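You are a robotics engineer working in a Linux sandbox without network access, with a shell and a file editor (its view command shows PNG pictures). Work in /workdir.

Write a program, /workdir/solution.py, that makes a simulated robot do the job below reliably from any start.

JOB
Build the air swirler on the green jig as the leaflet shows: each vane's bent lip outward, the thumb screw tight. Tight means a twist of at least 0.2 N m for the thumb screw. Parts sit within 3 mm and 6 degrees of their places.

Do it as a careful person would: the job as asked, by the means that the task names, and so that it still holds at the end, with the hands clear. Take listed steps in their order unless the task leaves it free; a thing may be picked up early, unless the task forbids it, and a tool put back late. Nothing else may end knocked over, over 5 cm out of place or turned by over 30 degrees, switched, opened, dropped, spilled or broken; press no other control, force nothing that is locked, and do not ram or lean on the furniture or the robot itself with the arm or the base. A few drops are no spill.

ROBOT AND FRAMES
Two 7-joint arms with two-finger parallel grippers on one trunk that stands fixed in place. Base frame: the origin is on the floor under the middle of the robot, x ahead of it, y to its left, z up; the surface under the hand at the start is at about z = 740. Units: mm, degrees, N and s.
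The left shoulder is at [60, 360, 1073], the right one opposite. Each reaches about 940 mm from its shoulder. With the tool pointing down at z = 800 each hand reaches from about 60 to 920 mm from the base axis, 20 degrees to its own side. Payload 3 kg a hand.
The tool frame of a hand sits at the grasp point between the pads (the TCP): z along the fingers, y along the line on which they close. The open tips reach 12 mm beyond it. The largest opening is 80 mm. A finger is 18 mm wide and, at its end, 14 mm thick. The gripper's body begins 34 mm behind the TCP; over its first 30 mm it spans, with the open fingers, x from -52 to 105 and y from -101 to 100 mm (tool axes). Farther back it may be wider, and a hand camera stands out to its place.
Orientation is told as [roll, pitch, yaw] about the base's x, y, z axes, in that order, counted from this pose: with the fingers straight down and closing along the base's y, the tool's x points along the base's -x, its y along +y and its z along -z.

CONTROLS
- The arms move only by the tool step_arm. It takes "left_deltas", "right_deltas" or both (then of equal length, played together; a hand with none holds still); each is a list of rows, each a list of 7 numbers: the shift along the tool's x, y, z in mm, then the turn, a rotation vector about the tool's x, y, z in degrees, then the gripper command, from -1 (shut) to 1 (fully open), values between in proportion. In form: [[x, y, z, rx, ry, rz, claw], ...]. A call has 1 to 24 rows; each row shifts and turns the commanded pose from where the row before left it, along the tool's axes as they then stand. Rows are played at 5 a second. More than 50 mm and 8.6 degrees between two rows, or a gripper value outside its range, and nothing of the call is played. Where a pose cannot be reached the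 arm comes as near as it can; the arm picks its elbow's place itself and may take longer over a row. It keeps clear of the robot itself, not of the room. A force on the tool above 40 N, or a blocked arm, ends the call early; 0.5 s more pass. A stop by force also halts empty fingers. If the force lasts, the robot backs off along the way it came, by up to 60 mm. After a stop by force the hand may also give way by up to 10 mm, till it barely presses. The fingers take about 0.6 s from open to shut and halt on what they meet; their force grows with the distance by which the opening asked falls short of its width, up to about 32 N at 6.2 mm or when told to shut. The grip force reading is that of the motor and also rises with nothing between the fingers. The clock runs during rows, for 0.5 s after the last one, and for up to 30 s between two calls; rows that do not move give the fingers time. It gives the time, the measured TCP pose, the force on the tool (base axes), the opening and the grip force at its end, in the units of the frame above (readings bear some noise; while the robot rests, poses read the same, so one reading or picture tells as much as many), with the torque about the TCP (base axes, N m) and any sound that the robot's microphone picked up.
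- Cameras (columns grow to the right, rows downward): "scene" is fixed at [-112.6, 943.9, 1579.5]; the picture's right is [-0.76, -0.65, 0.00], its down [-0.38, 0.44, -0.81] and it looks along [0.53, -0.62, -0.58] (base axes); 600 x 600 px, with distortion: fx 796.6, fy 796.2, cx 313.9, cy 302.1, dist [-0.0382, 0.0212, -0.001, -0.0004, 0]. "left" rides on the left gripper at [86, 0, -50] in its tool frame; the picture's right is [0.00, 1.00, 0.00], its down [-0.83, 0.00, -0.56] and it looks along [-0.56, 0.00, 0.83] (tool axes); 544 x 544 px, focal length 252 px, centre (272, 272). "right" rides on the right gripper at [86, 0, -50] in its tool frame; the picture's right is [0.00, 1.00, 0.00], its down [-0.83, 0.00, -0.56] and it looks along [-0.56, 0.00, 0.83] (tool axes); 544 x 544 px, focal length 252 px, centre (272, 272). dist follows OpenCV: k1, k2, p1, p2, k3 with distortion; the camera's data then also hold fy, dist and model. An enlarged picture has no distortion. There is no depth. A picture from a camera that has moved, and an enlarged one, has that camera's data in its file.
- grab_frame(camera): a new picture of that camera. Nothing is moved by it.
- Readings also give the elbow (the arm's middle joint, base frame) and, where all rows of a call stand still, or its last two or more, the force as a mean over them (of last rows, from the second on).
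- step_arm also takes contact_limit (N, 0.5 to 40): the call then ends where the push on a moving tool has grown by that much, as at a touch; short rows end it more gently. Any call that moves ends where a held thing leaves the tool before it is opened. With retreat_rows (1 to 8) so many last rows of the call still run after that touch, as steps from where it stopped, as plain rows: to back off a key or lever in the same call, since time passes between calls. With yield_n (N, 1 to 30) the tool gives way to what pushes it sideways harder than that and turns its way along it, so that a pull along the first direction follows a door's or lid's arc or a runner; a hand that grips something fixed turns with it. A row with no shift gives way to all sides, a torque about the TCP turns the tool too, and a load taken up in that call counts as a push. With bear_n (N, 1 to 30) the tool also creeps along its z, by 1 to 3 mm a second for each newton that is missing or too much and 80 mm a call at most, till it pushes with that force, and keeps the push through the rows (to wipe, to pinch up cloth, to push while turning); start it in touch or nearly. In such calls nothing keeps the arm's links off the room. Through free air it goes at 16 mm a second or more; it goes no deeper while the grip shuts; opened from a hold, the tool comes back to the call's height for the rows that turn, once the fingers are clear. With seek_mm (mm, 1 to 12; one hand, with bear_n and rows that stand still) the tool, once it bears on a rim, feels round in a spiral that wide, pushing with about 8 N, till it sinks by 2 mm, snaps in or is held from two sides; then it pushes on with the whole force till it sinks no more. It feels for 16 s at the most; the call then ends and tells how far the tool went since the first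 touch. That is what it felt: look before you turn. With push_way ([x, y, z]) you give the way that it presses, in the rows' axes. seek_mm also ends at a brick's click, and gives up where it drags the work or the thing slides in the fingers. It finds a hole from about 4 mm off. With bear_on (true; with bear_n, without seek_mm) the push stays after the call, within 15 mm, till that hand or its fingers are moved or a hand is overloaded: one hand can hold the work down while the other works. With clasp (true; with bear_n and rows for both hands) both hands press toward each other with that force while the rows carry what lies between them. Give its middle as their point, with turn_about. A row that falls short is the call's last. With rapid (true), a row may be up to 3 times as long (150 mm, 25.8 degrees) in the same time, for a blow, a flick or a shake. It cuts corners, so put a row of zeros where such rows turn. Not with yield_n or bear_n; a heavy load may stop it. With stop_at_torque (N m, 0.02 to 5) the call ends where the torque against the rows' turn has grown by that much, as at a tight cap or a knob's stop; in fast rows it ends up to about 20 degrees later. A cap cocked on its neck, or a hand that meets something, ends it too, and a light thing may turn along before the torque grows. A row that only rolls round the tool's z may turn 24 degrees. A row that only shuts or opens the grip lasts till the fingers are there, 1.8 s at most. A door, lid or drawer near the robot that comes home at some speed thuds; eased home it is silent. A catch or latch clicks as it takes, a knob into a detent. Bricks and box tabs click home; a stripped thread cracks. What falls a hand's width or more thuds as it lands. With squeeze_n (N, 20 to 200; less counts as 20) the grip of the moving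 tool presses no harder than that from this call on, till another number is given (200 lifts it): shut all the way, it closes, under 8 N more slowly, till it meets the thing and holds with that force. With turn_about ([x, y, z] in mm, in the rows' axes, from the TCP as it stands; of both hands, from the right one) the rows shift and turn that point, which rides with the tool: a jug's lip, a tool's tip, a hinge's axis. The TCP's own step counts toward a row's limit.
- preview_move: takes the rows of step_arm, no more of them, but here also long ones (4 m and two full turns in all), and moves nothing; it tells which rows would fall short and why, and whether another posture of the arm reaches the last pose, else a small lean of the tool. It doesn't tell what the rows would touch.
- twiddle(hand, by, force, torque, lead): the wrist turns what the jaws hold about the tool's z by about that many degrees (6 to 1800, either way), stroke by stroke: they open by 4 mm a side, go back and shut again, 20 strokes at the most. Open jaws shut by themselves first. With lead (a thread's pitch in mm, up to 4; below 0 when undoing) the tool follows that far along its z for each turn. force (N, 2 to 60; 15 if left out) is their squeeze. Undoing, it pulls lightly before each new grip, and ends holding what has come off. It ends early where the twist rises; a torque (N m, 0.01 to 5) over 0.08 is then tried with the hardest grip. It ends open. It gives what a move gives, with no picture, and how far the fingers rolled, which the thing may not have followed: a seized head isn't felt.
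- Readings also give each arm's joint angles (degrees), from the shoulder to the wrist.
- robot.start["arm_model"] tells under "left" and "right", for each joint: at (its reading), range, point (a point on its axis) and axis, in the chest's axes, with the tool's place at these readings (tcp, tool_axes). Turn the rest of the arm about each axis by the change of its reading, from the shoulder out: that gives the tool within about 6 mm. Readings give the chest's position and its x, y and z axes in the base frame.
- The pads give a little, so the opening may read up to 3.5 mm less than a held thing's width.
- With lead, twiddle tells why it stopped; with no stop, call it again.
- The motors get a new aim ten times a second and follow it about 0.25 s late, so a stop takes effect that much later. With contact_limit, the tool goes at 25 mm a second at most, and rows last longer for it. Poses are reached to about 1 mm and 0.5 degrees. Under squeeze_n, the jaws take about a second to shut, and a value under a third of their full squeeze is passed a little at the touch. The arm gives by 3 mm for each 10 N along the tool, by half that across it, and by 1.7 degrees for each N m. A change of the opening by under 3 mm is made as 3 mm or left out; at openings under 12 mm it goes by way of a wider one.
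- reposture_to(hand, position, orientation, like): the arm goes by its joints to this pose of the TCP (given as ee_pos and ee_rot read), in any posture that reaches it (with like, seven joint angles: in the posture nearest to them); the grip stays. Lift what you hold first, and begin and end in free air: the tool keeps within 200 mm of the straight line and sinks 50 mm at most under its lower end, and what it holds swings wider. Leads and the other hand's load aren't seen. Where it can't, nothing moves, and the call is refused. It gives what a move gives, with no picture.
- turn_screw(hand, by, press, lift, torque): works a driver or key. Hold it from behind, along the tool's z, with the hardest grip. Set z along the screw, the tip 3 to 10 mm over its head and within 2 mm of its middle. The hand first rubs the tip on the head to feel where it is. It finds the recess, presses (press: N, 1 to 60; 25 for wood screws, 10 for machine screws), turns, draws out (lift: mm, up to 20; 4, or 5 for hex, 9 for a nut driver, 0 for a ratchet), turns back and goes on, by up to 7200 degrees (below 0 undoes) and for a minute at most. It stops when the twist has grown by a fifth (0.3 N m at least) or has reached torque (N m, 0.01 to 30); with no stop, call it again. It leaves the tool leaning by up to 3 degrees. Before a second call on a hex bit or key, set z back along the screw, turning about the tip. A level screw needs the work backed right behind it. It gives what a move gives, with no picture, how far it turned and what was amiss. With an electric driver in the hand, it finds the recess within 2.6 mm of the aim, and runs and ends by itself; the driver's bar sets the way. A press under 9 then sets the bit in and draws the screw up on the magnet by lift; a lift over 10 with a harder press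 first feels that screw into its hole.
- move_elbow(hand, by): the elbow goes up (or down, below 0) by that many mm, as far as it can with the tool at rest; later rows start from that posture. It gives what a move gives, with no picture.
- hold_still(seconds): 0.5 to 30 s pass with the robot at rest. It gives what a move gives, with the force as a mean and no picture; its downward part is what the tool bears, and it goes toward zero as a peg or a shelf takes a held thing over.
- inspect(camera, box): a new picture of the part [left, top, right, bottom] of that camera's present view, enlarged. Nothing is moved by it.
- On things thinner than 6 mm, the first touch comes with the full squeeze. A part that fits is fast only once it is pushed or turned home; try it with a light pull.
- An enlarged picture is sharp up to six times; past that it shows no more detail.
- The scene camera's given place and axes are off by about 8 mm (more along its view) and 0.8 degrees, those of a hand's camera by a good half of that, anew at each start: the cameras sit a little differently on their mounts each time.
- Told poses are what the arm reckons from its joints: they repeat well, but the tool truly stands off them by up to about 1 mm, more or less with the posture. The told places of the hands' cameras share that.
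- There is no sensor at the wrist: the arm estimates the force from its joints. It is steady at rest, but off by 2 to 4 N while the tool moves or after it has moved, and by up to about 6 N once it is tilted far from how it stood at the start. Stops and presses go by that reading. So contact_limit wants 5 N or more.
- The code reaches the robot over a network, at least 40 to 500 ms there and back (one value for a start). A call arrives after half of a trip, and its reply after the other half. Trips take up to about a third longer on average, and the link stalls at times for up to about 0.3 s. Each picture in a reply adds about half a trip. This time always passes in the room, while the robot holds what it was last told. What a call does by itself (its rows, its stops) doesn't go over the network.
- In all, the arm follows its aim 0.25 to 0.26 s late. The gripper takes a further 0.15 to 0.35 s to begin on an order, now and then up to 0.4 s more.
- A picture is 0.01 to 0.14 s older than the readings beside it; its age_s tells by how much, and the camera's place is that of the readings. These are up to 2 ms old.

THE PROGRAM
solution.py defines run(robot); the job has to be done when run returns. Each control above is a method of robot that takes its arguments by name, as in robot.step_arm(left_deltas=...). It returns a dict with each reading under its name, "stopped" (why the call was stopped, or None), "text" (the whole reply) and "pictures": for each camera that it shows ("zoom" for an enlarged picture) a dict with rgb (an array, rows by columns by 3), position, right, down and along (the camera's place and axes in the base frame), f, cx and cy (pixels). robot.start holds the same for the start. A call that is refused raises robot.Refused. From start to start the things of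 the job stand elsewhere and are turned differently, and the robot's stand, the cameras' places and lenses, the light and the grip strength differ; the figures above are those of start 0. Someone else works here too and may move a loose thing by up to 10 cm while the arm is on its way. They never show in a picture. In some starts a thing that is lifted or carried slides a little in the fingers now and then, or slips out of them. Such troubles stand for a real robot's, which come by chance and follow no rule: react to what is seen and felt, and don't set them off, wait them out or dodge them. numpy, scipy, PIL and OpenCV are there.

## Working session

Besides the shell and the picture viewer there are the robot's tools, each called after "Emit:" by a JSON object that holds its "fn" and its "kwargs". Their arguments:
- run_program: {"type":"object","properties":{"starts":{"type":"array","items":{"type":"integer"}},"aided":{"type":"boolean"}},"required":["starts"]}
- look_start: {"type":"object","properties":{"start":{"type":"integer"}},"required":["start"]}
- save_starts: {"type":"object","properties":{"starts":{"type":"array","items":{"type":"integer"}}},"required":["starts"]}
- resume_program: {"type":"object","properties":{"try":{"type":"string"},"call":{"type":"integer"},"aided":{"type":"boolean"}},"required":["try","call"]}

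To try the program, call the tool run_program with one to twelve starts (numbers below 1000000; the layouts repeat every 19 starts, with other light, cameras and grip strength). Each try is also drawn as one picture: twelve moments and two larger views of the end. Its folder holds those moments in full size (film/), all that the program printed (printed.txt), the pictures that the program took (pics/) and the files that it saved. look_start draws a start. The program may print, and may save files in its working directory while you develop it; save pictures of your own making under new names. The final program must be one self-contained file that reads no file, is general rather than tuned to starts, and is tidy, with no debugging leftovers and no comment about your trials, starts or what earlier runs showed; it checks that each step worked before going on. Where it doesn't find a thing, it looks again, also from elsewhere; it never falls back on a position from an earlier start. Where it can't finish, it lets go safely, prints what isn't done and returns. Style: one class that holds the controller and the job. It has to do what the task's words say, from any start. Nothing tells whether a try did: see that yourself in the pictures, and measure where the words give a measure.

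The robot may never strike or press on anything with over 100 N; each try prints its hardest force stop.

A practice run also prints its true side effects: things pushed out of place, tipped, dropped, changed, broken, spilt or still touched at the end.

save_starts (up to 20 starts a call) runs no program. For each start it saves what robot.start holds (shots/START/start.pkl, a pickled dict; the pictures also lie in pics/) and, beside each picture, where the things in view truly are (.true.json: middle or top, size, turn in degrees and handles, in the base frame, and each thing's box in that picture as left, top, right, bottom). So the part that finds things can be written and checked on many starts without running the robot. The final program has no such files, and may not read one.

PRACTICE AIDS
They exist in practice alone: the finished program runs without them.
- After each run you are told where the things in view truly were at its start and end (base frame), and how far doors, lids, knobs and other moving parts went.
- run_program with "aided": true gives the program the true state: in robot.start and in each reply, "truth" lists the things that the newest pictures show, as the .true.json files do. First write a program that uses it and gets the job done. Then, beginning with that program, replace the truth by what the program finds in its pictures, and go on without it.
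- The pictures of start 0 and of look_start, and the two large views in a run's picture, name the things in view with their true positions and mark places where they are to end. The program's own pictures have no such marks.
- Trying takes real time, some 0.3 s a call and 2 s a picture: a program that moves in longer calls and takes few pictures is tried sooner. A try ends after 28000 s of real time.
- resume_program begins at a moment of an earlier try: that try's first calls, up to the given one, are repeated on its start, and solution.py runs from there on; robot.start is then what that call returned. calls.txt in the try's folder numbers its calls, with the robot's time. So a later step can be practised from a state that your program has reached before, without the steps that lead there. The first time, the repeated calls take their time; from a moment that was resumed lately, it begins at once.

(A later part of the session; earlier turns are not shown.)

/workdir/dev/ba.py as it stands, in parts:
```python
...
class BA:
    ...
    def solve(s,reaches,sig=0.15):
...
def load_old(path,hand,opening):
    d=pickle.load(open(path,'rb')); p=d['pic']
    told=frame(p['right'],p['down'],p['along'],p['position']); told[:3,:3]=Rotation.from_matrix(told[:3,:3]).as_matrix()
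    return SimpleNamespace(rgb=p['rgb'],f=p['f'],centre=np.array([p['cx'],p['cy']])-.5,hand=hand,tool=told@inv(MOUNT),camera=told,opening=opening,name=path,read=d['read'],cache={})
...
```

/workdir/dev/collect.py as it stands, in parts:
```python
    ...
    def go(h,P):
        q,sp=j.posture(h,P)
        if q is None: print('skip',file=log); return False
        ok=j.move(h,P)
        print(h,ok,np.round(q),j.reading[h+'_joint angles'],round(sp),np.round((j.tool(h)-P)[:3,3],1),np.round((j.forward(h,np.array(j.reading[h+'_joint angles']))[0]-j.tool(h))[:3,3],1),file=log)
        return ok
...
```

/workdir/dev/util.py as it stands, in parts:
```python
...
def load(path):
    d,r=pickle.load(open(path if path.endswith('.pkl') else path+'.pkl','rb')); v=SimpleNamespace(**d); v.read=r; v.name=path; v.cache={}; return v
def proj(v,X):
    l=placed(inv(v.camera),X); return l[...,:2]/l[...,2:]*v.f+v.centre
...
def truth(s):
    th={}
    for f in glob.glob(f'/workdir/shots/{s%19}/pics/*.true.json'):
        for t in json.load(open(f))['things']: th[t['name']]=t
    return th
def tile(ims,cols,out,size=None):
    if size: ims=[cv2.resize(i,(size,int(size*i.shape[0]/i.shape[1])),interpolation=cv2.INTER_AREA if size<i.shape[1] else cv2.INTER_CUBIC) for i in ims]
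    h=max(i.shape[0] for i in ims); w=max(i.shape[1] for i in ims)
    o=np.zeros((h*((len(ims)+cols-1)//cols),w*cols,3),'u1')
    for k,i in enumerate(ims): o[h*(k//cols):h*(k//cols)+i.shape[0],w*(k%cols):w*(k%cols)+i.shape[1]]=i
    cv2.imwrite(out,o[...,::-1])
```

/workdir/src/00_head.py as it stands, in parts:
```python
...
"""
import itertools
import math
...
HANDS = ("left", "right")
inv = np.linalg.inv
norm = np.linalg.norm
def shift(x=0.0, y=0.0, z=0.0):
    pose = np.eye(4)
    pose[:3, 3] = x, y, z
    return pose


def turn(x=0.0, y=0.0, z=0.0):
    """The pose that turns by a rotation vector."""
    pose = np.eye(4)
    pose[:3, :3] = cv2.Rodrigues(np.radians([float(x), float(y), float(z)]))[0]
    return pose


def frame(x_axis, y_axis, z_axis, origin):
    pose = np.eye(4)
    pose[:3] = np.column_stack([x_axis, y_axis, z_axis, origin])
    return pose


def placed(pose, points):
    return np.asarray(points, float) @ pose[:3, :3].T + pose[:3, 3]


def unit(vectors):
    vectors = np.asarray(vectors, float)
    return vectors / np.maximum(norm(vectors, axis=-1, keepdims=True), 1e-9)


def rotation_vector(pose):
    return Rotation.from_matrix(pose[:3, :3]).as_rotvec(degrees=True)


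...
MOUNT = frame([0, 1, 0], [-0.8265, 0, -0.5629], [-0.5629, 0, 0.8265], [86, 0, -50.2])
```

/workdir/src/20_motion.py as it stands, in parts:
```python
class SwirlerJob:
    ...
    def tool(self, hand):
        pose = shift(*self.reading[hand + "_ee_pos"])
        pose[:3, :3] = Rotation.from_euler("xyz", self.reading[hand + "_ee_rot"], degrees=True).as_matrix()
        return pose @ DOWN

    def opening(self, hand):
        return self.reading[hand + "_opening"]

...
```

View /workdir/pics/a.png

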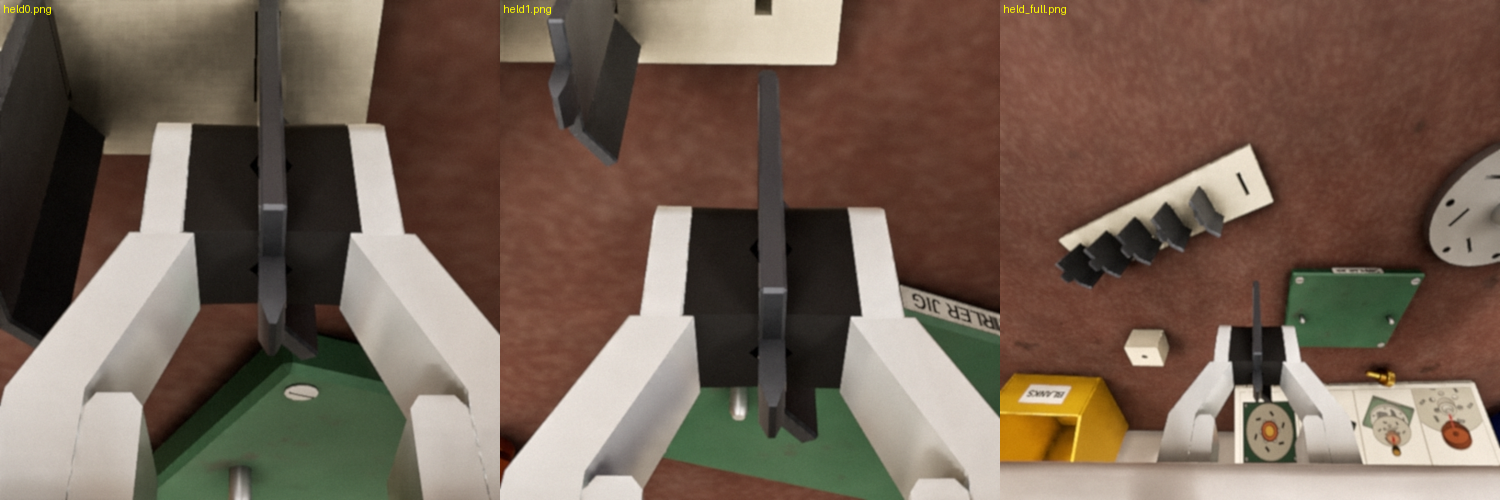

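```bash
cd /workdir/src; cat > 05_shapes.py <<'E'


# ------------------------------------------------------------------------------------------------ shapes
# An edge sample is a row of: point, direction along the edge, direction toward its brighter side (zero: either).

def line(start, end, count, brighter=(0, 0, 0)):
    start, end = np.array(start, float), np.array(end, float)
    points = start + (end - start) * ((np.arange(count) + 0.5) / count)[:, None]
    return np.hstack([points, np.tile([*unit(end - start), *brighter], (count, 1))])


def ring(radius, z, count):
    angles = (np.arange(count) + 0.5) * 2 * np.pi / count
    return np.column_stack([radius * np.cos(angles), radius * np.sin(angles), np.full(count, float(z))])


def circle(radius, z, count, inside):
    """Edge samples round a disc that is brighter (inside 1) or darker (-1) than its surroundings."""
    out = ring(1.0, 0.0, count)
    return np.hstack([ring(radius, z, count), np.cross([0, 0, 1], out), -inside * out])


def oblong(length, width, z, counts, inside):
    x, y = length / 2, width / 2
    return np.vstack([line([0.4 - x, side * y, z], [x - 0.4, side * y, z], counts[0], [0, -side * inside, 0])
                      for side in (-1, 1)]
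                     + [line([side * x, 0.6 - y, z], [side * x, y - 0.6, z], counts[1], [-side * inside, 0, 0])
                        for side in (-1, 1)])


def carried(pose, edges):
    return np.hstack([placed(pose, edges[:, :3]), edges[:, 3:6] @ pose[:3, :3].T, edges[:, 6:] @ pose[:3, :3].T])


def sixfold(*edges):
    return np.vstack([carried(turn(z=60 * k), np.vstack(edges)) for k in range(6)])


def corners(xs, ys, zs):
    return np.stack(np.meshgrid(xs, ys, zs, indexing="ij"), -1).reshape(-1, 3).astype(float)


def solid(*points):
    """The convex hull of points: its planes, and its edges with the two faces that meet there."""
    hull = ConvexHull(np.vstack(points))
    ends, faces = [], []
    for i, j in np.ndindex(hull.neighbors.shape):
        k = hull.neighbors[i, j]
        if i < k and hull.equations[i, :3] @ hull.equations[k, :3] < 0.9999:
            ends.append(hull.points[np.delete(hull.simplices[i], j)])
            faces.append(hull.equations[[i, k]])
    return SimpleNamespace(planes=np.unique(hull.equations.round(4), axis=0), ends=np.array(ends),
                           faces=np.array(faces), points=hull.points[hull.vertices])


def lathed(*profile, at=np.eye(4), sides=36):
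    return solid(*[placed(at, ring(radius, z, sides)) for radius, z in profile])


def distance(part, points):
    """About how far points lie outside a solid."""
    return (points @ part.planes[:, :3].T + part.planes[:, 3]).max(1)


def along_edges(ends, spacing):
    """Points spaced along straight edges, and the edges' directions there."""
    ways = ends[:, 1] - ends[:, 0]
    counts = np.maximum(1, np.round(norm(ways, axis=1) / spacing)).astype(int)
    index = np.repeat(np.arange(len(counts)), counts)
    shares = (np.arange(len(index)) - np.repeat(np.cumsum(counts) - counts, counts) + 0.5) / counts[index]
    return ends[index, 0] + ways[index] * shares[:, None], unit(ways[index])


def skin(solids, spacing):
    """Points spread over the surfaces of solids."""
    found = []
    for part in solids:
        grid = corners(*[np.linspace(low, high, math.ceil((high - low) / spacing) + 1)
                         for low, high in zip(part.points.min(0), part.points.max(0))])
        depth = distance(part, grid)
        found += [part.points, grid[(depth < 0.02) & (depth > -0.6 * spacing)]]
        if len(part.ends) < 40:
            found.append(along_edges(part.ends, spacing)[0])
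    return np.vstack(found)


def creases(solids, spacing):
    """Edge samples along the edges of solids, except where they join."""
    found = []
    for part in solids:
        points, along = along_edges(part.ends, spacing)
        free = np.all([distance(other, points) > 0.25 for other in solids if other is not part], axis=0)
        found.append(np.hstack([points, along, 0 * along])[free])
    return np.vstack(found)


def shape(solids, *marks, tint="light", outline=None, grain=6.0):
    """A thing's solids and the edges that show on it; its outline counts if it is told as brighter (1) or either (0)."""
    points = skin(solids, grain)
    middle = (points.min(0) + points.max(0)) / 2
    return SimpleNamespace(solids=solids, marks=np.vstack([np.zeros((0, 9)), *marks]), tint=tint, outline=outline,
                           points=points, middle=middle, radius=norm(points - middle, axis=1).max())


def crosses(solids, starts, ends, slack=0.0):
    """Which of the straight lines pass through one of the solids, grown by slack."""
    hit = np.zeros(len(starts), bool)
    for part in solids:
        depth = starts @ part.planes[:, :3].T + part.planes[:, 3] - slack
        rate = (ends - starts) @ part.planes[:, :3].T
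        share = -depth / np.where(np.abs(rate) < 1e-9, 1e-9, rate)
        enter = np.where(rate < -1e-9, share, 0).max(1)
        leave = np.where(rate >= -1e-9, share, 1).min(1)
        hit |= np.maximum(enter, 0) < np.minimum(leave, 1)
    return hit


def outline_edges(model, eye):
    """Edge samples along the outline of a shape as it is seen from a point."""
    found = []
    for part in model.solids:
        front = part.faces[..., :3] @ eye + part.faces[..., 3] > 0
        points, along = along_edges(part.ends[front[:, 0] != front[:, 1]], 1.5)
        out = unit(np.cross(along, points - eye))
        out *= np.sign(np.sum(out * (points - part.points.mean(0)), axis=1))[:, None]
        free = ~crosses(model.solids, eye + 3 * (points + 0.5 * out - eye), eye)
        found.append(np.hstack([points, along, -model.outline * out])[free])
    return np.vstack(found)
E
cat > 10_models.py <<'E'


# ------------------------------------------------------------------------------------------------ the things
# Each has its origin under its middle, but a vane at the root of its lower tab, with x toward the lip,
# and the screw in the middle of its head, with x toward the tip.

TABLE = 740.0
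PLATE_SLOTS = [turn(z=18 + 60 * k) @ shift(41.28, 0, 10) @ turn(z=52) for k in range(6)]
COMB_SLOTS = [shift(36.1 * (k - 2.5), 0, 11) @ turn(z=90) for k in range(6)]
VANE_SOLIDS = [
    solid(corners([-14.85, 12.3], [-1.5, 1.5], [0, 35.6])),
    solid(placed(shift(12.26) @ turn(z=32.1), corners([0, 11.1], [-1.5, 1.5], [0, 35.6]))),
    solid(corners([-5.05, 5.05], [-1.5, 1.5], [35.6, 40.7]), corners([-3.9, 3.9], [-0.45, 0.45], [43.0])),
    solid(corners([-10, 10], [-1.5, 1.5], [-6.1, 0]), corners([-9.2, 9.2], [-0.7, 0.7], [-7.4]))]
TO_TIP = turn(y=90)
MODELS = {
    "jig": shape(
        [solid(corners([-70.4, 70.4], [-75.5, 75.5], [0, 9.3]), corners([-67.9, 67.9], [-73, 73], [11.9])),
         *[lathed((3.5, 12), (3.5, 19), (2.15, 21.4), at=shift(y=y), sides=12) for y in (-56.3, 56.3)]],
        *[carried(shift(x, y), circle(4.49, 12.25, 16, 1)) for x in (-61.3, 61.3) for y in (-66.33, 66.33)],
        *[carried(shift(y=y), circle(2.15, 21.43, 8, 1)) for y in (-56.3, 56.3)],
        oblong(140.76, 150.94, 9.3, (10, 10), 0), grain=15),
    "back plate": shape(
        [lathed((65.5, 0), (65.5, 10)), lathed((13.1, 10), (13.1, 46.5)), lathed((9, 46), (9, 62), (7.2, 65.5))],
        circle(65.5, 10, 90, 1), circle(4.31, 63.8, 12, -1),
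        sixfold(carried(shift(56.39), circle(3.95, 10, 14, -1)),
                carried(PLATE_SLOTS[0], oblong(21.0, 3.68, 0, (5, 1), -1))), grain=8),
    "shroud plate": shape(
        [lathed((65.45, 0), (65.45, 2.3)), lathed((15, 2.3), (15, 14))],
        circle(65.45, 2.3, 90, 1), circle(9.55, 12.17, 20, -1),
        sixfold(carried(turn(z=2.04) @ shift(24.15), circle(5.39, 2.3, 12, -1)),
                carried(PLATE_SLOTS[0], oblong(12.86, 5.03, -7.7, (4, 2), -1))), grain=8),
    "comb": shape([solid(corners([-108.4, 108.4], [-26.25, 26.25], [0, 11]))],
                  oblong(216.8, 52.5, 11, (45, 16), 1), grain=12),
    "vane": shape(VANE_SOLIDS, creases(VANE_SOLIDS, 1.0), grain=4),
    "flame cone": shape([lathed((24.13, 10), (24.13, 21.1)), lathed((13, 0), (13, 10))],
                        circle(24.13, 21.15, 60, 1)),
    "thumb screw": shape(
        [lathed((12.5, -6.2), (13.4, -5.2), (13.4, 6.2), at=TO_TIP), lathed((7, 6), (7, 15.5), at=TO_TIP),
         lathed((3.9, 15), (3.9, 35.3), (2.3, 37.8), at=TO_TIP)], tint="warm", outline=1),
    "block": shape([solid(corners([-22, 22], [-22, 22], [0, 29]))], oblong(44, 44, 29, (14, 14), 1), grain=12),
    "leaflet": shape(
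        [solid(corners([0, 193], [-210, 210], [0]), corners([0], [-210, 210], [4]),
               corners([193], [-210, 210], [268]))],
        line([0, -205, 4], [0, 205, 4], 60, [1, 0, 1]),
        *[line([0, y, 4], [58, y, 83], 14, [0, -y, 0]) for y in (-210, 210)], grain=60)}


@functools.lru_cache(maxsize=64)
def gripper(opening):
    """The hand in the tool frame, at an opening."""
    half = opening / 2
    fingers = []
    for side in (-1, 1):
        def band(x, inner, outer, z):
            return corners([-x, x], [side * (half + inner), side * (half + outer)], [z])
        fingers += [solid(band(9.2, 0, 14.5, -6), band(9.2, 0, 14.5, 9.5), band(7, 0, 14.5, 12)),
                    solid(band(9.2, 8, 15, -6), band(12, 17, 27, -24), band(12, 17, 28, -36))]
    body = [solid(corners([-30, 30], [-102, 102], [-100, -33])), solid(corners([-54, 90], [-24, 24], [-100, -70])),
            solid(corners([-54, -25], [-24, 24], [-70, -43])),
            solid(placed(MOUNT, corners([-25, 25], [-23, 23], [-27, 1]))), lathed((52, -280), (52, -100), sides=12)]
    model = shape(fingers + body[:1], grain=40)
    model.points = np.vstack([skin(fingers, 3.0), skin(body[:4], 9.0), skin(body[4:], 25.0)])
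    return model


def finger_marks(opening):
    """The edges that show on the fingers, in the frame in which the hand's camera is told to sit."""
    marks = []
    for side in (-1, 1):
        def edge(start, end, count, brighter):
            start, end = [(x, side * (opening / 2 + y), z) for x, y, z in (start, end)]
            return line(start, end, count, np.multiply(brighter, [1, side, 1]))
        marks += [edge((9.23, 9.43, -4), (9.23, 9.43, 7.5), 12, (0, 1, 0)),
                  edge((7.15, 2, 10.65), (7.15, 8, 10.65), 5, (0, 0, 1)),
                  edge((7.15, 10.6, 10.65), (7.15, 13.2, 10.65), 3, (0, 0, -1)),
                  edge((9.13, 14.45, -4), (9.13, 14.37, 7.5), 10, (0, -1, 0)),
                  edge((-7, 8.03, -6.64), (7, 8.03, -6.64), 10, (0, 1, 0)),
                  edge((-8.7, 1.5, -6.04), (-8.7, 7, -6.04), 6, (-1, 0, 0)),
                  edge((9.83, 16.84, -9), (9.83, 22.79, -18), 8, (0, -1, 0)),
                  edge((-9.01, 8.95, -8), (-9.01, 13.2, -16), 8, (0, 1, 0))]
    return SimpleNamespace(solids=[], marks=carried(inv(MOUNT), np.vstack(marks)), tint="light", outline=None)
E
cat > 15_vision.py <<'E'


# ------------------------------------------------------------------------------------------------ fitting shapes to pictures

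def project(view, points):
    local = placed(inv(view.camera), points)
    return local[..., :2] / np.maximum(local[..., 2:], 5.0) * view.f + view.centre


def sampled(image, pixels):
    return cv2.remap(image, pixels.astype("f4"), None, cv2.INTER_LINEAR).reshape(*pixels.shape[:2], -1)


def seen_edges(view, model, pose, around=()):
    """The edge samples of a shape that neither it nor the (shape, pose) pairs around it hide, in the base frame."""
    eye = view.camera[:3, 3]
    own_eye = placed(inv(pose), eye)
    edges = model.marks if model.outline is None else np.vstack([model.marks, outline_edges(model, own_eye)])
    lifted = edges[:, :3] + 0.6 * unit(own_eye - edges[:, :3])
    edges = carried(pose, edges[~crosses(model.solids, lifted, own_eye, -0.05)])
    pixels = project(view, edges[:, :3])
    edges = edges[np.all((pixels > 3) & (pixels < len(view.rgb) - 4), axis=1)]
    edges = edges[norm(np.cross(edges[:, 3:6], unit(edges[:, :3] - eye)), axis=1) > 0.25]
    for other, where in around:
        edges = edges[~crosses(other.solids, placed(inv(where), edges[:, :3]), placed(inv(where), eye), 0.6)]
    return edges


def pictured(view, edges):
    """Each edge sample's pixel, the way across the edge there, and whether it gets brighter (1) that way."""
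    pixels = project(view, edges[:, :3])
    across = unit(project(view, edges[:, :3] + 0.2 * edges[:, 3:6]) - pixels) @ np.array([[0, 1], [-1, 0]])
    brighter = project(view, edges[:, :3] + 0.2 * unit(edges[:, 6:])) - pixels
    return pixels, across, np.sign(np.sum(brighter * across, axis=1).round(6))


def contrast(view, tint, blur, pixels, across, side):
    """The height of the step in the picture at pixels (tries by samples), counted the way that it should go."""
    blur = 1.25 ** round(math.log(max(blur, 1.25), 1.25))
    if (tint, blur) not in view.cache:
        image = view.rgb.astype("f4")
        if tint == "warm":
            image = 70 * np.log((image[..., 1] + 8) / (image[..., 2] + 8))
        image = cv2.GaussianBlur(image, (0, 0), blur) * np.float32(math.hypot(blur, 1.2) * 2.5 / 8)
        view.cache[tint, blur] = cv2.Sobel(image, -1, 1, 0), cv2.Sobel(image, -1, 0, 1)
    steps = sum(sampled(slope, pixels) * across[:, [axis]] for axis, slope in enumerate(view.cache[tint, blur]))
    return np.where(side == 0, np.sqrt(np.mean(steps ** 2, -1)), side * steps.mean(-1))


def pixel_size(view, points):
    return np.median(placed(inv(view.camera), points)[:, 2]) / view.f


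def agreement(view, model, edges, moves, step):
    """How well edge samples lie on edges of the picture after each of the moves, from -1 to 1."""
    _, across, side = pictured(view, edges)
    blur = 0.4 * step / pixel_size(view, edges[:, :3])
    steps = contrast(view, model.tint, blur, project(view, edges[:, :3] + moves[:, None]), across, side)
    return np.mean(steps / (np.abs(steps) + 15), axis=1)


def sweep(view, model, pose, plane, span, swing, step, around=()):
    """The best of the poses that are shifted along the plane's x and y and turned about its z."""
    grid = step * np.arange(-math.ceil(span / step), math.ceil(span / step) + 1)
    moves = corners(grid, grid, [0]) @ plane[:3, :3].T
    turns = math.ceil(math.radians(swing) * model.radius / step)
    best, best_score = pose, -1.0
    for angle in np.linspace(-swing, swing, 2 * turns + 1) if turns else [0]:
        turned = plane @ turn(z=angle) @ inv(plane) @ pose
        edges = seen_edges(view, model, turned, around)
        if len(edges) >= 12:
            scores = agreement(view, model, edges, moves, step)
            if scores.max() > best_score:
                best, best_score = shift(*moves[scores.argmax()]) @ turned, scores.max()
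    return best


def match_edges(view, model, edges, reach):
    """For each sample: whether the picture has an edge within reach, and the normal of the plane that holds it."""
    pixels, across, side = pictured(view, edges)
    reach = max(reach / pixel_size(view, edges[:, :3]), 2.5)
    offsets = np.linspace(-1.2 * reach, 1.2 * reach, 33)
    steps = contrast(view, model.tint, reach / 7, pixels + offsets[:, None, None] * across, across, side)
    peak = (steps[1:-1] >= steps[:-2]) & (steps[1:-1] >= steps[2:]) & (steps[1:-1] > 6)
    weighed = np.sqrt(np.abs(steps[1:-1])) * np.exp(-0.5 * (offsets[1:-1, None] / reach) ** 2)
    best = np.where(peak, weighed, 0).argmax(0)
    before, top, after = [steps[best + i, np.arange(len(edges))] for i in range(3)]
    fraction = np.clip(0.5 * (before - after) / np.minimum(before - 2 * top + after, -1e-6), -1, 1)
    found = pixels + (offsets[best + 1] + fraction * (offsets[1] - offsets[0]))[:, None] * across
    depth = -np.sum(across * (found - view.centre), axis=1) / view.f
    return peak.any(0), unit(np.column_stack([across, depth])) @ view.camera[:3, :3].T


def refine(sights, pose, spread, reaches=(2, 1.4, 1, 0.7, 0.5, 0.4), around=()):
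    """Fits a pose to (view, shape) pairs, letting it go by about spread along and about its own axes.

    Gives the pose and the share of the edge samples that then lie on edges of the pictures.
    """
    start, change, weight = pose, np.zeros(6), 1 / np.square(np.asarray(spread, float))
    hits = np.zeros(0, bool)
    for reach in reaches:
        matrix, pull, hits = np.diag(weight), -weight * change, np.zeros(0, bool)
        for view, model in sights:
            edges = seen_edges(view, model, pose, around)
            if len(edges) < 12:
                continue
            found, normals = match_edges(view, model, edges, reach)
            misses = np.sum(normals * (edges[:, :3] - view.camera[:3, 3]), axis=1)
            normals = normals @ pose[:3, :3]
            slopes = np.hstack([normals, np.radians(np.cross(placed(inv(pose), edges[:, :3]), normals))])
            pixel = pixel_size(view, edges[:, :3])
            trust = found / (1 + (misses / max(reach / 2, pixel)) ** 2) ** 2 / max(0.3, reach / 3, pixel) ** 2
            matrix = matrix + slopes.T @ (slopes * trust[:, None])
            pull = pull - slopes.T @ (trust * misses)
            hits = np.r_[hits, found & (np.abs(misses) < max(0.3, pixel))]
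        change = change + np.linalg.solve(matrix, pull)
        pose = start @ shift(*change[:3]) @ turn(*change[3:])
    return pose, hits.sum() / max(len(hits), 30)


def find_mount(views):
    """Where a hand's camera sits in the tool frame, from its pictures of the fingers; and how well that fits."""
    sights = [(SimpleNamespace(**{**vars(view), "camera": np.eye(4)}), finger_marks(view.opening)) for view in views]
    across = np.arange(-10, 10.1, 1.0)
    moves = corners(across, across, np.arange(-26, 26.1, 2.0))
    scores = sum(agreement(view, model, model.marks, moves, 1.0) for view, model in sights)
    pose, quality = refine(sights, shift(*moves[scores.argmax()]), [4, 4, 8, 0.4, 0.4, 0.4],
                           (1.2, 1, 0.8, 0.6, 0.4, 0.3, 0.3))
    return MOUNT @ inv(pose), quality
E
sed -i 's/^import itertools/import functools\nimport itertools/' 00_head.py
cd ../dev; cat > core.py <<'E'
from util import *
for _f in ('05_shapes','10_models','15_vision'): exec(open(f'/workdir/src/{_f}.py').read())
def P6(x): return shift(*x[:3])@turn(*x[3:6])
def X6(P): return np.r_[P[:3,3],rotation_vector(P)].round(2)
def overlay(v,E,scale=1,col=(0,255,0),im=None):
    if im is None: im=cv2.resize(v.rgb,None,fx=scale,fy=scale,interpolation=cv2.INTER_CUBIC)
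    for p in proj(v,E[:,:3]): cv2.circle(im,tuple(np.round(((p+.5)*scale-.5)*16).astype(int).tolist()),14,col,-1,cv2.LINE_AA,4)
    return im
np.set_printoptions(suppress=True,linewidth=200)
E
cat > t1.py <<'E'
from core import *
import time
X=pickle.load(open('ba3.pkl','rb')); M={}
for s in (0,1,5,8,11):
    for h in HANDS:
        t=time.time(); vs=[load(f) for f in glob.glob(f'../runs/007_start{s}/fin_{h}*.pkl')]
        m,q=find_mount(vs); M[s,h]=m; ref=MOUNT@P6(X[f'mount.007_start{s}.{h}'])
        print(s,h,round(q,2),X6(m@inv(ref)),round(time.time()-t,1))
ims=[]
for s in (0,1,5,8,11):
    T=truth(s)
    for n,k in (('back plate','back'),('shroud plate','shroud'),('comb','comb'),('flame cone','cone'),('thumb screw','screw'),('block','block')):
        tt=T.get({'comb':'vane comb','block':'screw block'}.get(n,n))
        if tt is None: continue
        out=[]
        for f in sorted(glob.glob(f'../runs/007_start{s}/{k}?.pkl'))[:2]:
            v=load(f); v.camera=v.tool@M[s,v.hand]
            P=shift(*tt['centre'][:2],740)@turn(z=tt['yaw'])
            if k=='screw': P=P@shift(-15.8,0,13.4)
            ar=[(MODELS['vane'],P@c) for c in COMB_SLOTS] if k=='comb' else []
            G=shift(6,-5)@P@turn(z=5); t=time.time()
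            G=sweep(v,MODELS[n],G,shift(*G[:3,3]),12,{'screw':180,'cone':0}.get(k,30),2)
            Q,q=refine([(v,MODELS[n])],G,[5,5,1,.3,.3,5 if k!='cone' else .01],around=ar)
            d=X6(inv(P)@Q); out.append(f"{q:.2f} {d[0]:.1f} {d[1]:.1f} {d[2]:.1f} {d[5]:.1f} ({time.time()-t:.1f}s)")
            if k=='screw': ims.append(overlay(v,seen_edges(v,MODELS[n],Q)))
        print(s,k,' | '.join(out))
tile(ims[:6],3,'../pics/a.png')
E
python3 t1.py
```

```text
0 left 0.99 [ 0.02 -0.01 -0.01  0.   -0.18 -0.09] 0.6
0 right 0.95 [ 0.02 -0.    0.   -0.02  0.14  0.02] 0.5
1 left 0.96 [-0.03  0.    0.02 -0.01 -0.02 -0.  ] 0.5
1 right 0.96 [ 0.01 -0.01 -0.02 -0.01 -0.24 -0.09] 0.5
5 left 0.97 [ 0.03 -0.01 -0.02 -0.03  0.15 -0.05] 0.6
5 right 0.95 [-0.01  0.01  0.01  0.02 -0.05  0.04] 0.5
8 left 0.92 [-0.01  0.    0.02  0.   -0.29 -0.01] 0.5
8 right 0.95 [ 0.02  0.02 -0.    0.    0.1   0.07] 0.5
11 left 0.97 [-0.    0.    0.01 -0.02  0.02 -0.02] 0.6
11 right 0.98 [-0.02 -0.    0.02 -0.    0.02 -0.01] 0.5
0 back 0.99 0.5 -0.6 0.1 -0.2 (0.2s) | 0.99 0.0 -0.7 0.4 -0.2 (0.2s)
0 shroud 1.00 0.5 -1.5 0.5 0.6 (0.2s) | 1.00 0.0 -1.4 0.5 0.6 (0.2s)
0 comb 1.00 1.3 2.1 0.1 0.1 (0.1s) | 0.97 3.1 1.4 -0.6 0.1 (0.1s)
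0 cone 1.00 1.4 -0.4 -0.1 5.0 (0.0s) | 1.00 1.6 -1.4 -0.2 5.0 (0.0s)
0 screw 
0 block 1.00 0.0 -0.2 0.8 -0.0 (0.0s) | 0.62 1.6 0.1 0.8 -0.2 (0.0s)
1 back 1.00 0.6 -0.6 0.0 0.1 (0.2s) | 1.00 0.9 -0.4 -0.3 0.1 (0.2s)
1 shroud 1.00 1.2 0.5 -0.5 -0.1 (0.2s) | 1.00 1.3 0.8 -0.2 -0.1 (0.2s)
1 comb 1.00 0.5 -1.3 0.8 0.5 (0.1s) | 0.97 1.8 -1.6 0.2 0.6 (0.1s)
1 cone 1.00 -0.0 1.1 0.4 5.0 (0.0s) | 1.00 -0.4 1.3 0.5 5.0 (0.0s)
1 screw 0.70 -0.6 -1.9 1.3 1.4 (0.2s) | 0.67 -0.6 -1.9 0.9 1.5 (0.2s)
1 block 1.00 -0.6 -0.9 1.4 0.1 (0.0s) | 1.00 0.1 -0.7 1.5 0.1 (0.0s)
5 back 0.99 -0.3 0.1 -0.1 -0.2 (0.2s) | 1.00 -0.0 -0.2 -0.0 -0.3 (0.2s)
5 shroud 1.00 -0.1 -0.0 0.1 -0.3 (0.2s) | 1.00 0.4 -0.1 0.0 -0.2 (0.2s)
5 comb 1.00 -1.0 0.7 0.2 -0.0 (0.1s) | 0.97 1.2 0.3 -0.2 -0.0 (0.1s)
5 cone 1.00 -0.2 0.2 -0.2 5.0 (0.0s)
5 screw 0.76 3.5 0.0 2.4 -0.4 (0.2s) | 0.56 1.0 -1.8 -1.8 -0.4 (0.2s)
5 block 1.00 -0.8 -1.1 0.7 -0.0 (0.0s) | 0.98 0.3 0.1 0.9 -0.0 (0.0s)
8 back 1.00 -0.1 -0.1 -0.0 0.4 (0.2s) | 0.98 0.8 -0.7 -0.0 0.4 (0.2s)
8 shroud 1.00 -0.1 1.2 -0.3 0.2 (0.2s) | 1.00 0.6 0.8 -0.2 0.2 (0.2s)
8 comb 1.00 -0.7 1.0 0.3 -0.4 (0.1s) | 0.97 1.5 0.9 -0.2 -0.3 (0.1s)
8 cone 0.97 1.1 -1.6 0.4 5.0 (0.0s) | 1.00 1.6 -1.3 0.4 5.0 (0.0s)
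8 screw 0.86 -0.4 -1.1 2.6 0.1 (0.2s) | 0.59 2.0 0.7 0.6 -0.7 (0.2s)
8 block 1.00 1.1 0.3 1.1 -0.1 (0.0s) | 1.00 2.1 1.4 1.4 -0.1 (0.0s)
11 back 1.00 0.4 -0.3 0.1 0.5 (0.2s) | 1.00 0.3 -0.1 -0.2 0.5 (0.2s)
11 shroud 1.00 0.1 0.1 -0.2 -0.1 (0.2s) | 1.00 0.3 0.1 -0.6 -0.1 (0.2s)
11 comb 1.00 -0.1 -0.8 -0.5 0.4 (0.1s) | 0.97 1.7 -0.9 -0.9 0.4 (0.1s)
11 cone 1.00 -0.9 0.3 -1.1 5.0 (0.0s)
11 screw 0.69 2.9 -2.8 1.7 -0.3 (0.2s) | 0.50 1.7 -0.4 1.4 0.7 (0.2s)
11 block 1.00 -0.6 -1.2 -0.4 -0.1 (0.0s) | 0.98 -0.3 -1.3 0.1 0.1 (0.0s)
```

View /workdir/pics/a.png

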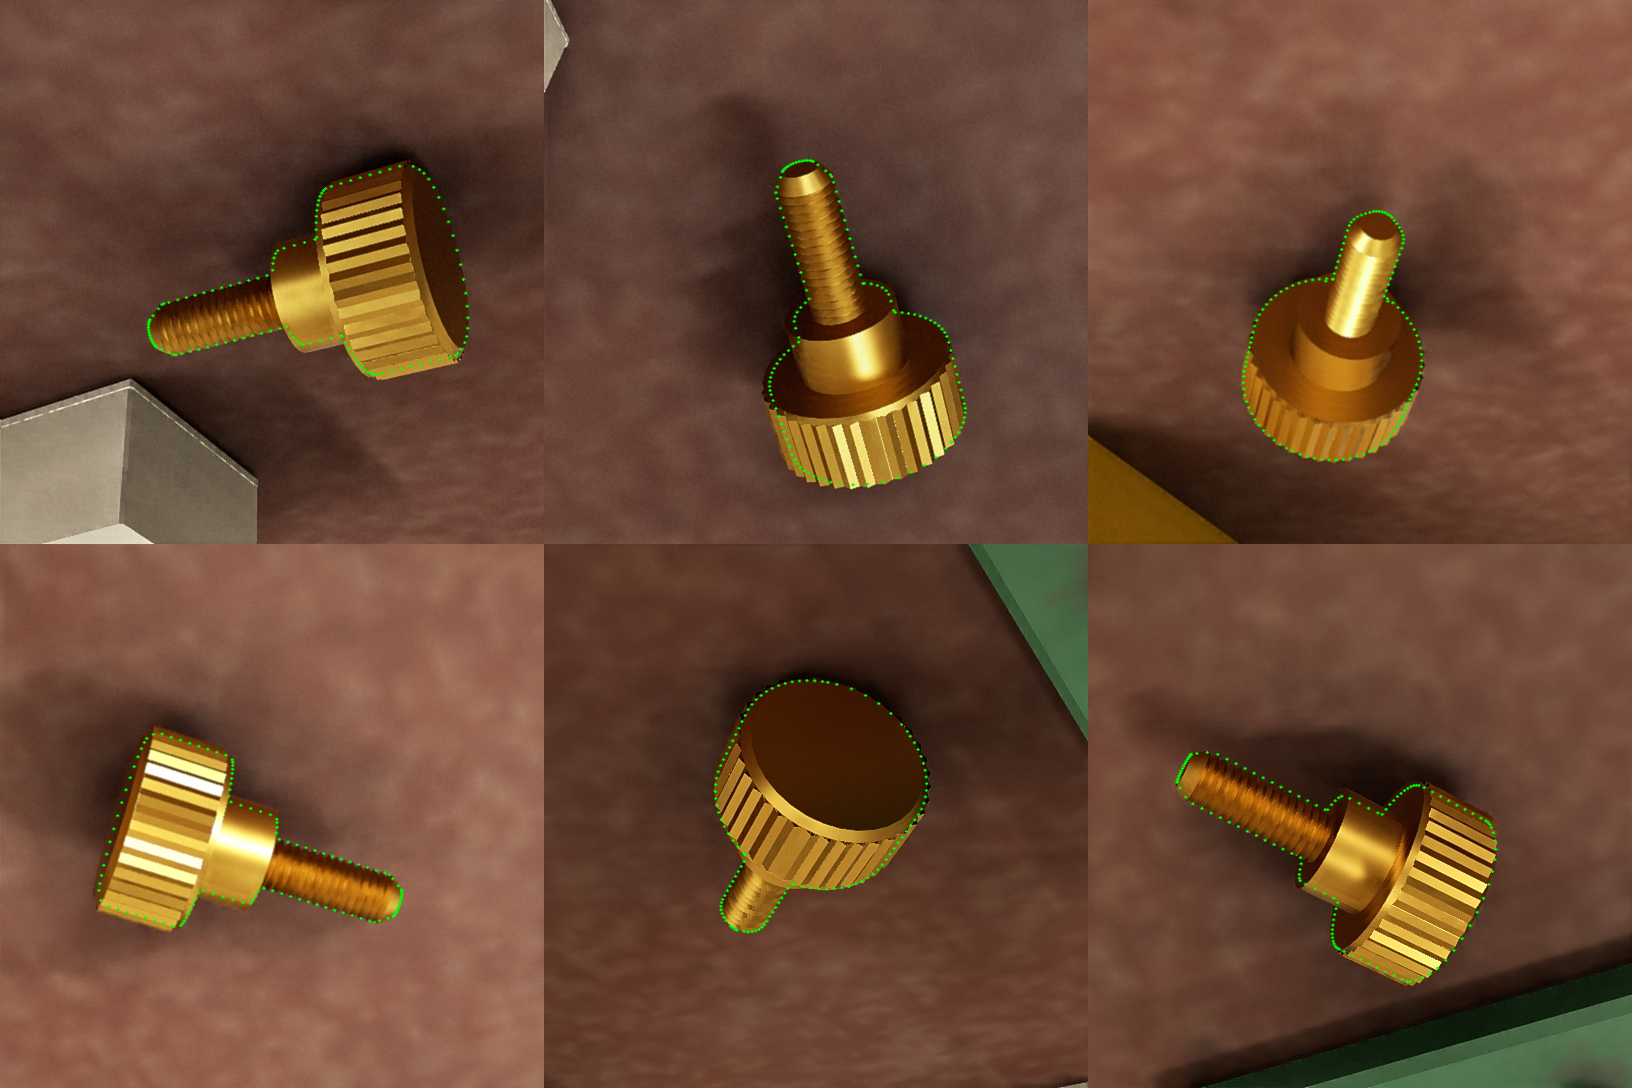

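```bash
cd /workdir/dev; cat > t2.py <<'E'
from core import *
X=pickle.load(open('ba3.pkl','rb')); V=[]
for s in (1,5,8,11):
    tt=truth(s)['thumb screw']
    for f in sorted(glob.glob(f'../runs/007_start{s}/screw?.pkl')):
        v=load(f); v.camera=v.tool@MOUNT@P6(X[f'mount.007_start{s}.right']); V.append([v,shift(*tt['centre'][:2],740)@turn(z=tt['yaw'])@shift(-15.8,0,13.6),s])
def mk(p):
    R,top,ch,rc,zc,rs,zs,rt,zt=p
    return shape([lathed((R-ch,top),(R,top+ch),(R,6-ch),(R-ch,6),at=TO_TIP),lathed((rc,5.9),(rc,zc),at=TO_TIP),lathed((rs,zc-.3),(rs,zs),(rt,zt),at=TO_TIP)],tint='warm',outline=1,grain=30)
def cost(p,refit=False):
    m=mk(p); c=0; qs=[]
    for o in V:
        v=o[0]
        if refit: o[1],q=refine([(v,m)],o[1],[3,3,.25,.01,.3,3]); qs.append(round(q,2))
        E=seen_edges(v,m,o[1]); f,n=match_edges(v,m,E,1.0); r=np.sum(n*(E[:,:3]-v.camera[:3,3]),1); c+=np.mean(np.where(f,np.minimum(np.abs(r),.8),.8))
    if refit: print(np.round(p,2),round(c/len(V),3),qs,[round(o[1][2,3]-740,1) for o in V])
    return c/len(V)
p=np.array([14,-6.5,.8,7.8,15.3,3.8,35.2,2.3,37.6])
for it,st in enumerate((.3,.3,.2,.2,.1,.1,.1)):
    c=cost(p,True)
    for i in range(len(p)):
        for d in (st,-st):
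            q=p.copy(); q[i]+=d; c2=cost(q)
            if c2<c: p,c=q,c2; break
cost(p,True)
for o in V: print(o[2],X6(o[1]))
E
python3 t2.py
```

```text
[14.  -6.5  0.8  7.8 15.3  3.8 35.2  2.3 37.6] 0.196 [np.float64(0.83), np.float64(0.86), np.float64(0.87), np.float64(0.79), np.float64(0.92), np.float64(0.47), np.float64(0.94), np.float64(0.76)] [np.float64(13.7), np.float64(13.8), np.float64(13.6), np.float64(13.6), np.float64(13.8), np.float64(13.6), np.float64(13.5), np.float64(13.6)]
[14.  -6.5  0.8  7.8 15.3  3.8 35.5  2.3 37.6] 0.186 [np.float64(0.85), np.float64(0.88), np.float64(0.87), np.float64(0.81), np.float64(0.93), np.float64(0.48), np.float64(0.94), np.float64(0.74)] [np.float64(13.9), np.float64(14.0), np.float64(13.7), np.float64(13.6), np.float64(13.9), np.float64(13.5), np.float64(13.5), np.float64(13.5)]
[14.  -6.5  0.8  7.8 15.3  3.8 35.5  2.3 37.6] 0.179 [np.float64(0.88), np.float64(0.9), np.float64(0.87), np.float64(0.88), np.float64(0.93), np.float64(0.48), np.float64(0.94), np.float64(0.75)] [np.float64(14.0), np.float64(14.1), np.float64(13.7), np.float64(13.6), np.float64(14.0), np.float64(13.5), np.float64(13.6), np.float64(13.5)]
[14.  -6.5  0.8  7.8 15.5  3.8 35.5  2.3 37.6] 0.177 [np.float64(0.89), np.float64(0.9), np.float64(0.87), np.float64(0.86), np.float64(0.92), np.float64(0.51), np.float64(0.95), np.float64(0.73)] [np.float64(14.1), np.float64(14.2), np.float64(13.8), np.float64(13.6), np.float64(14.1), np.float64(13.5), np.float64(13.6), np.float64(13.4)]
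[14.  -6.5  0.8  7.8 15.5  3.8 35.5  2.3 37.6] 0.174 [np.float64(0.9), np.float64(0.9), np.float64(0.87), np.float64(0.89), np.float64(0.92), np.float64(0.51), np.float64(0.95), np.float64(0.76)] [np.float64(14.2), np.float64(14.3), np.float64(13.8), np.float64(13.6), np.float64(14.1), np.float64(13.5), np.float64(13.6), np.float64(13.3)]
[14.  -6.5  0.8  7.8 15.4  3.8 35.5  2.3 37.6] 0.171 [np.float64(0.91), np.float64(0.9), np.float64(0.87), np.float64(0.9), np.float64(0.92), np.float64(0.5), np.float64(0.95), np.float64(0.76)] [np.float64(14.2), np.float64(14.4), np.float64(13.8), np.float64(13.6), np.float64(14.2), np.float64(13.5), np.float64(13.6), np.float64(13.2)]
[14.  -6.5  0.8  7.8 15.4  3.8 35.5  2.3 37.6] 0.17 [np.float64(0.92), np.float64(0.9), np.float64(0.88), np.float64(0.9), np.float64(0.92), np.float64(0.5), np.float64(0.95), np.float64(0.78)] [np.float64(14.2), np.float64(14.5), np.float64(13.9), np.float64(13.6), np.float64(14.2), np.float64(13.5), np.float64(13.7), np.float64(13.2)]
[14.  -6.5  0.8  7.8 15.4  3.8 35.5  2.3 37.6] 0.17 [np.float64(0.91), np.float64(0.91), np.float64(0.88), np.float64(0.89), np.float64(0.92), np.float64(0.5), np.float64(0.94), np.float64(0.78)] [np.float64(14.3), np.float64(14.6), np.float64(13.9), np.float64(13.6), np.float64(14.2), np.float64(13.5), np.float64(13.7), np.float64(13.1)]
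1 [676.05 -68.06 754.26   0.93   0.85 -94.52]
1 [676.32 -68.59 754.57  -0.67  -0.61 -95.9 ]
5 [ 779.16 -302.84  753.91    0.45   -0.17  139.08]
5 [ 779.84 -303.37  753.59   -1.87    0.71  137.96]
8 [666.42 -41.15 754.22  -0.04  -0.09 -49.79]
8 [665.03 -37.84 753.48   0.04   0.09 -49.72]
11 [ 561.12  -85.41  753.7    -1.37   -0.09 -172.83]
11 [ 562.33  -85.32  753.1     0.8     0.06 -171.81]
```

```bash
cd /workdir/src; python3 - <<'E'
s=open('10_models.py').read()
a=s.index('        [lathed((12.5, -6.2)'); b=s.index('    "block"')
s=s[:a]+'''        [lathed((13.2, -6.5), (14, -5.7), (14, 5.2), (13.2, 6), at=TO_TIP), lathed((7.8, 5.9), (7.8, 15.4), at=TO_TIP),
         lathed((3.8, 15), (3.8, 35.5), (2.3, 37.6), at=TO_TIP)], tint="warm", outline=1),
'''+s[b:]
open('10_models.py','w').write(s)
E
cat > 17_survey.py <<'E'


# ------------------------------------------------------------------------------------------------ searching the table

CELL = 2.0
CELLS = corners(np.arange(260, 1120, CELL), np.arange(-660, 800, CELL), [TABLE + 6]).reshape(430, -1, 3)


def colour_map(view):
    """What each cell of the table looks like in a wide picture, told by its colour against the table's."""
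    pixels = project(view, CELLS)
    size = len(view.rgb)
    seen = np.all((pixels > 1) & (pixels < [size - 2, 0.62 * size]), axis=-1)
    red, green, blue = np.log(sampled(cv2.GaussianBlur(view.rgb.astype("f4"), (0, 0), 0.8), pixels) + 8).transpose(2, 0, 1)
    redness, warmth = red - green, green - blue
    table = seen & (redness > 0.16) & (warmth < 0.45)
    if table.sum() > 500:
        redness, warmth = redness - np.median(redness[table]), warmth - np.median(warmth[table])
    kinds = {"blue": warmth < -0.5, "green": (redness < -0.6) & (warmth > -0.1),
             "orange": (redness > 0.15) & (warmth > 0.22), "yellow": (redness < 0.3) & (warmth > 0.45),
             "grey": (redness < -0.15) & (redness > -0.6) & (np.abs(warmth) < 0.4)}
    kinds["bare"] = (np.abs(redness) < 0.15) & (np.abs(warmth) < 0.2)
    return {"seen": seen, **{kind: mask & seen for kind, mask in kinds.items()}}


def blots(mask, length, width, rounded=False, yaws=(0,), margin=14, least=0.55):
    """Poses on the table where a patch of that size fills the mask and its margin doesn't, the best first."""
    half = math.ceil((math.hypot(length, width) / 2 + margin + 6) / CELL)
    offsets = CELL * corners(*[np.arange(-half, half + 1)] * 2, [0])
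    scores = []
    for yaw in yaws:
        local = placed(turn(z=-yaw), offsets).reshape(2 * half + 1, -1, 3)[..., :2]
        out = norm(local, axis=-1) - length / 2 if rounded else (np.abs(local) - [length / 2, width / 2]).max(-1)
        inside, outside = out < -1, (out > 5) & (out < 5 + margin)
        kernel = inside / inside.sum() - 0.8 * outside / outside.sum()
        scores.append(cv2.filter2D(mask.astype("f4"), -1, kernel, borderType=cv2.BORDER_CONSTANT))
    best, which = np.max(scores, axis=0), np.argmax(scores, axis=0)
    found = []
    while best.max() > least and len(found) < 4:
        cell = np.unravel_index(best.argmax(), best.shape)
        found.append(shift(*CELLS[cell][:2], TABLE) @ turn(z=yaws[which[cell]]))
        best[norm(CELLS - CELLS[cell], axis=-1) < max(30, 0.6 * length)] = 0
    return found


def patches(mask, least_area):
    """The cells of each connected part of a mask that is at least that large."""
    labels, count = ndimage.label(ndimage.binary_opening(mask, iterations=3))
    sizes = np.bincount(labels.ravel()) * CELL ** 2
    return [CELLS[labels == k] for k in range(1, count + 1) if sizes[k] >= least_area]


def leaflet_guesses(mask):
    """Poses where a long straight edge has bare table before it and the pale sheet behind it."""
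    pale = (mask["grey"] | mask["green"]).astype("f4") - mask["bare"]
    offsets = CELL * corners(np.arange(-40, 41), np.arange(-110, 111), [0])
    yaws, scores = np.arange(-16, 17, 2), []
    for yaw in yaws:
        x, y, _ = placed(turn(z=-yaw), offsets).reshape(81, -1, 3).transpose(2, 0, 1)
        kernel = np.sign(x) * (np.abs(x) < 14) * (np.abs(y) < 205)
        scores.append(cv2.filter2D(pale, -1, kernel / np.abs(kernel).sum(), borderType=cv2.BORDER_CONSTANT))
    best = np.max(scores, axis=0)
    cell = np.unravel_index(best.argmax(), best.shape)
    pose = shift(*CELLS[cell][:2], TABLE) @ turn(z=yaws[np.argmax(scores, axis=0)[cell]])
    return [pose] if best.max() > 0.72 else []


def guesses(name, mask):
    """Rough poses at which a thing may stand, from a colour map."""
    if name == "leaflet":
        return leaflet_guesses(mask)
    if name == "jig":
        return blots(mask["green"], 141, 151, yaws=np.arange(-90, 90, 10), least=0.7)
    if name == "comb":
        return blots(mask["grey"], 217, 60, yaws=np.arange(0, 180, 7.5))
    if name == "block":
        return blots(mask["grey"], 54, 54, rounded=True)
    if name == "flame cone":
        return blots(mask["orange"], 46, 46, rounded=True, least=0.4)
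    if name == "thumb screw":
        return blots(mask["yellow"], 28, 28, rounded=True, least=0.35)
    return blots(mask["grey"], 131, 131, rounded=True)
E
cd ../dev; sed -i "s/'15_vision')/'15_vision','17_survey')/" core.py; cat > t3.py <<'E'
from core import *
import time
def wide(s,h):
    p=pickle.load(open(f'../shots/{s}/start.pkl','rb'))['pictures'][h]
    told=frame(p['right'],p['down'],p['along'],p['position'])
    return SimpleNamespace(rgb=p['rgb'],f=p['f'],centre=np.array([p['cx'],p['cy']])-.5,camera=told,cache={})
COL=dict(blue=(0,0,255),green=(0,200,0),orange=(255,100,0),yellow=(255,255,0),grey=(220,220,220),bare=(90,60,50))
def paint(m):
    im=np.zeros((*m['seen'].shape,3),'u1'); im[m['seen']]=(255,0,255)
    for k,c in COL.items(): im[m[k]]=c
    for n in MODELS:
        if n in('vane','shroud plate'): continue
        for g in guesses(n,m):
            p=(int((g[1,3]+660)/2),int((g[0,3]-260)/2)); cv2.putText(im,n[:2],p,0,.7,(0,255,255) if n!='leaflet' else (255,0,0),2); cv2.line(im,p,(int(p[0]+25*g[1,0]),int(p[1]+25*g[0,0])),(255,0,0),1)
    return im
if __name__=='__main__':
    ims=[]; t=time.time()
    for s in map(int,sys.argv[1:]):
        for h in HANDS: ims.append(paint(colour_map(wide(s,h))))
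    print(time.time()-t); tile(ims,4,'../pics/a.png',440)
E
python3 t3.py 0 1 2 3 4 5 6 7 8 9 10 11
```

```text
21.345772981643677
```

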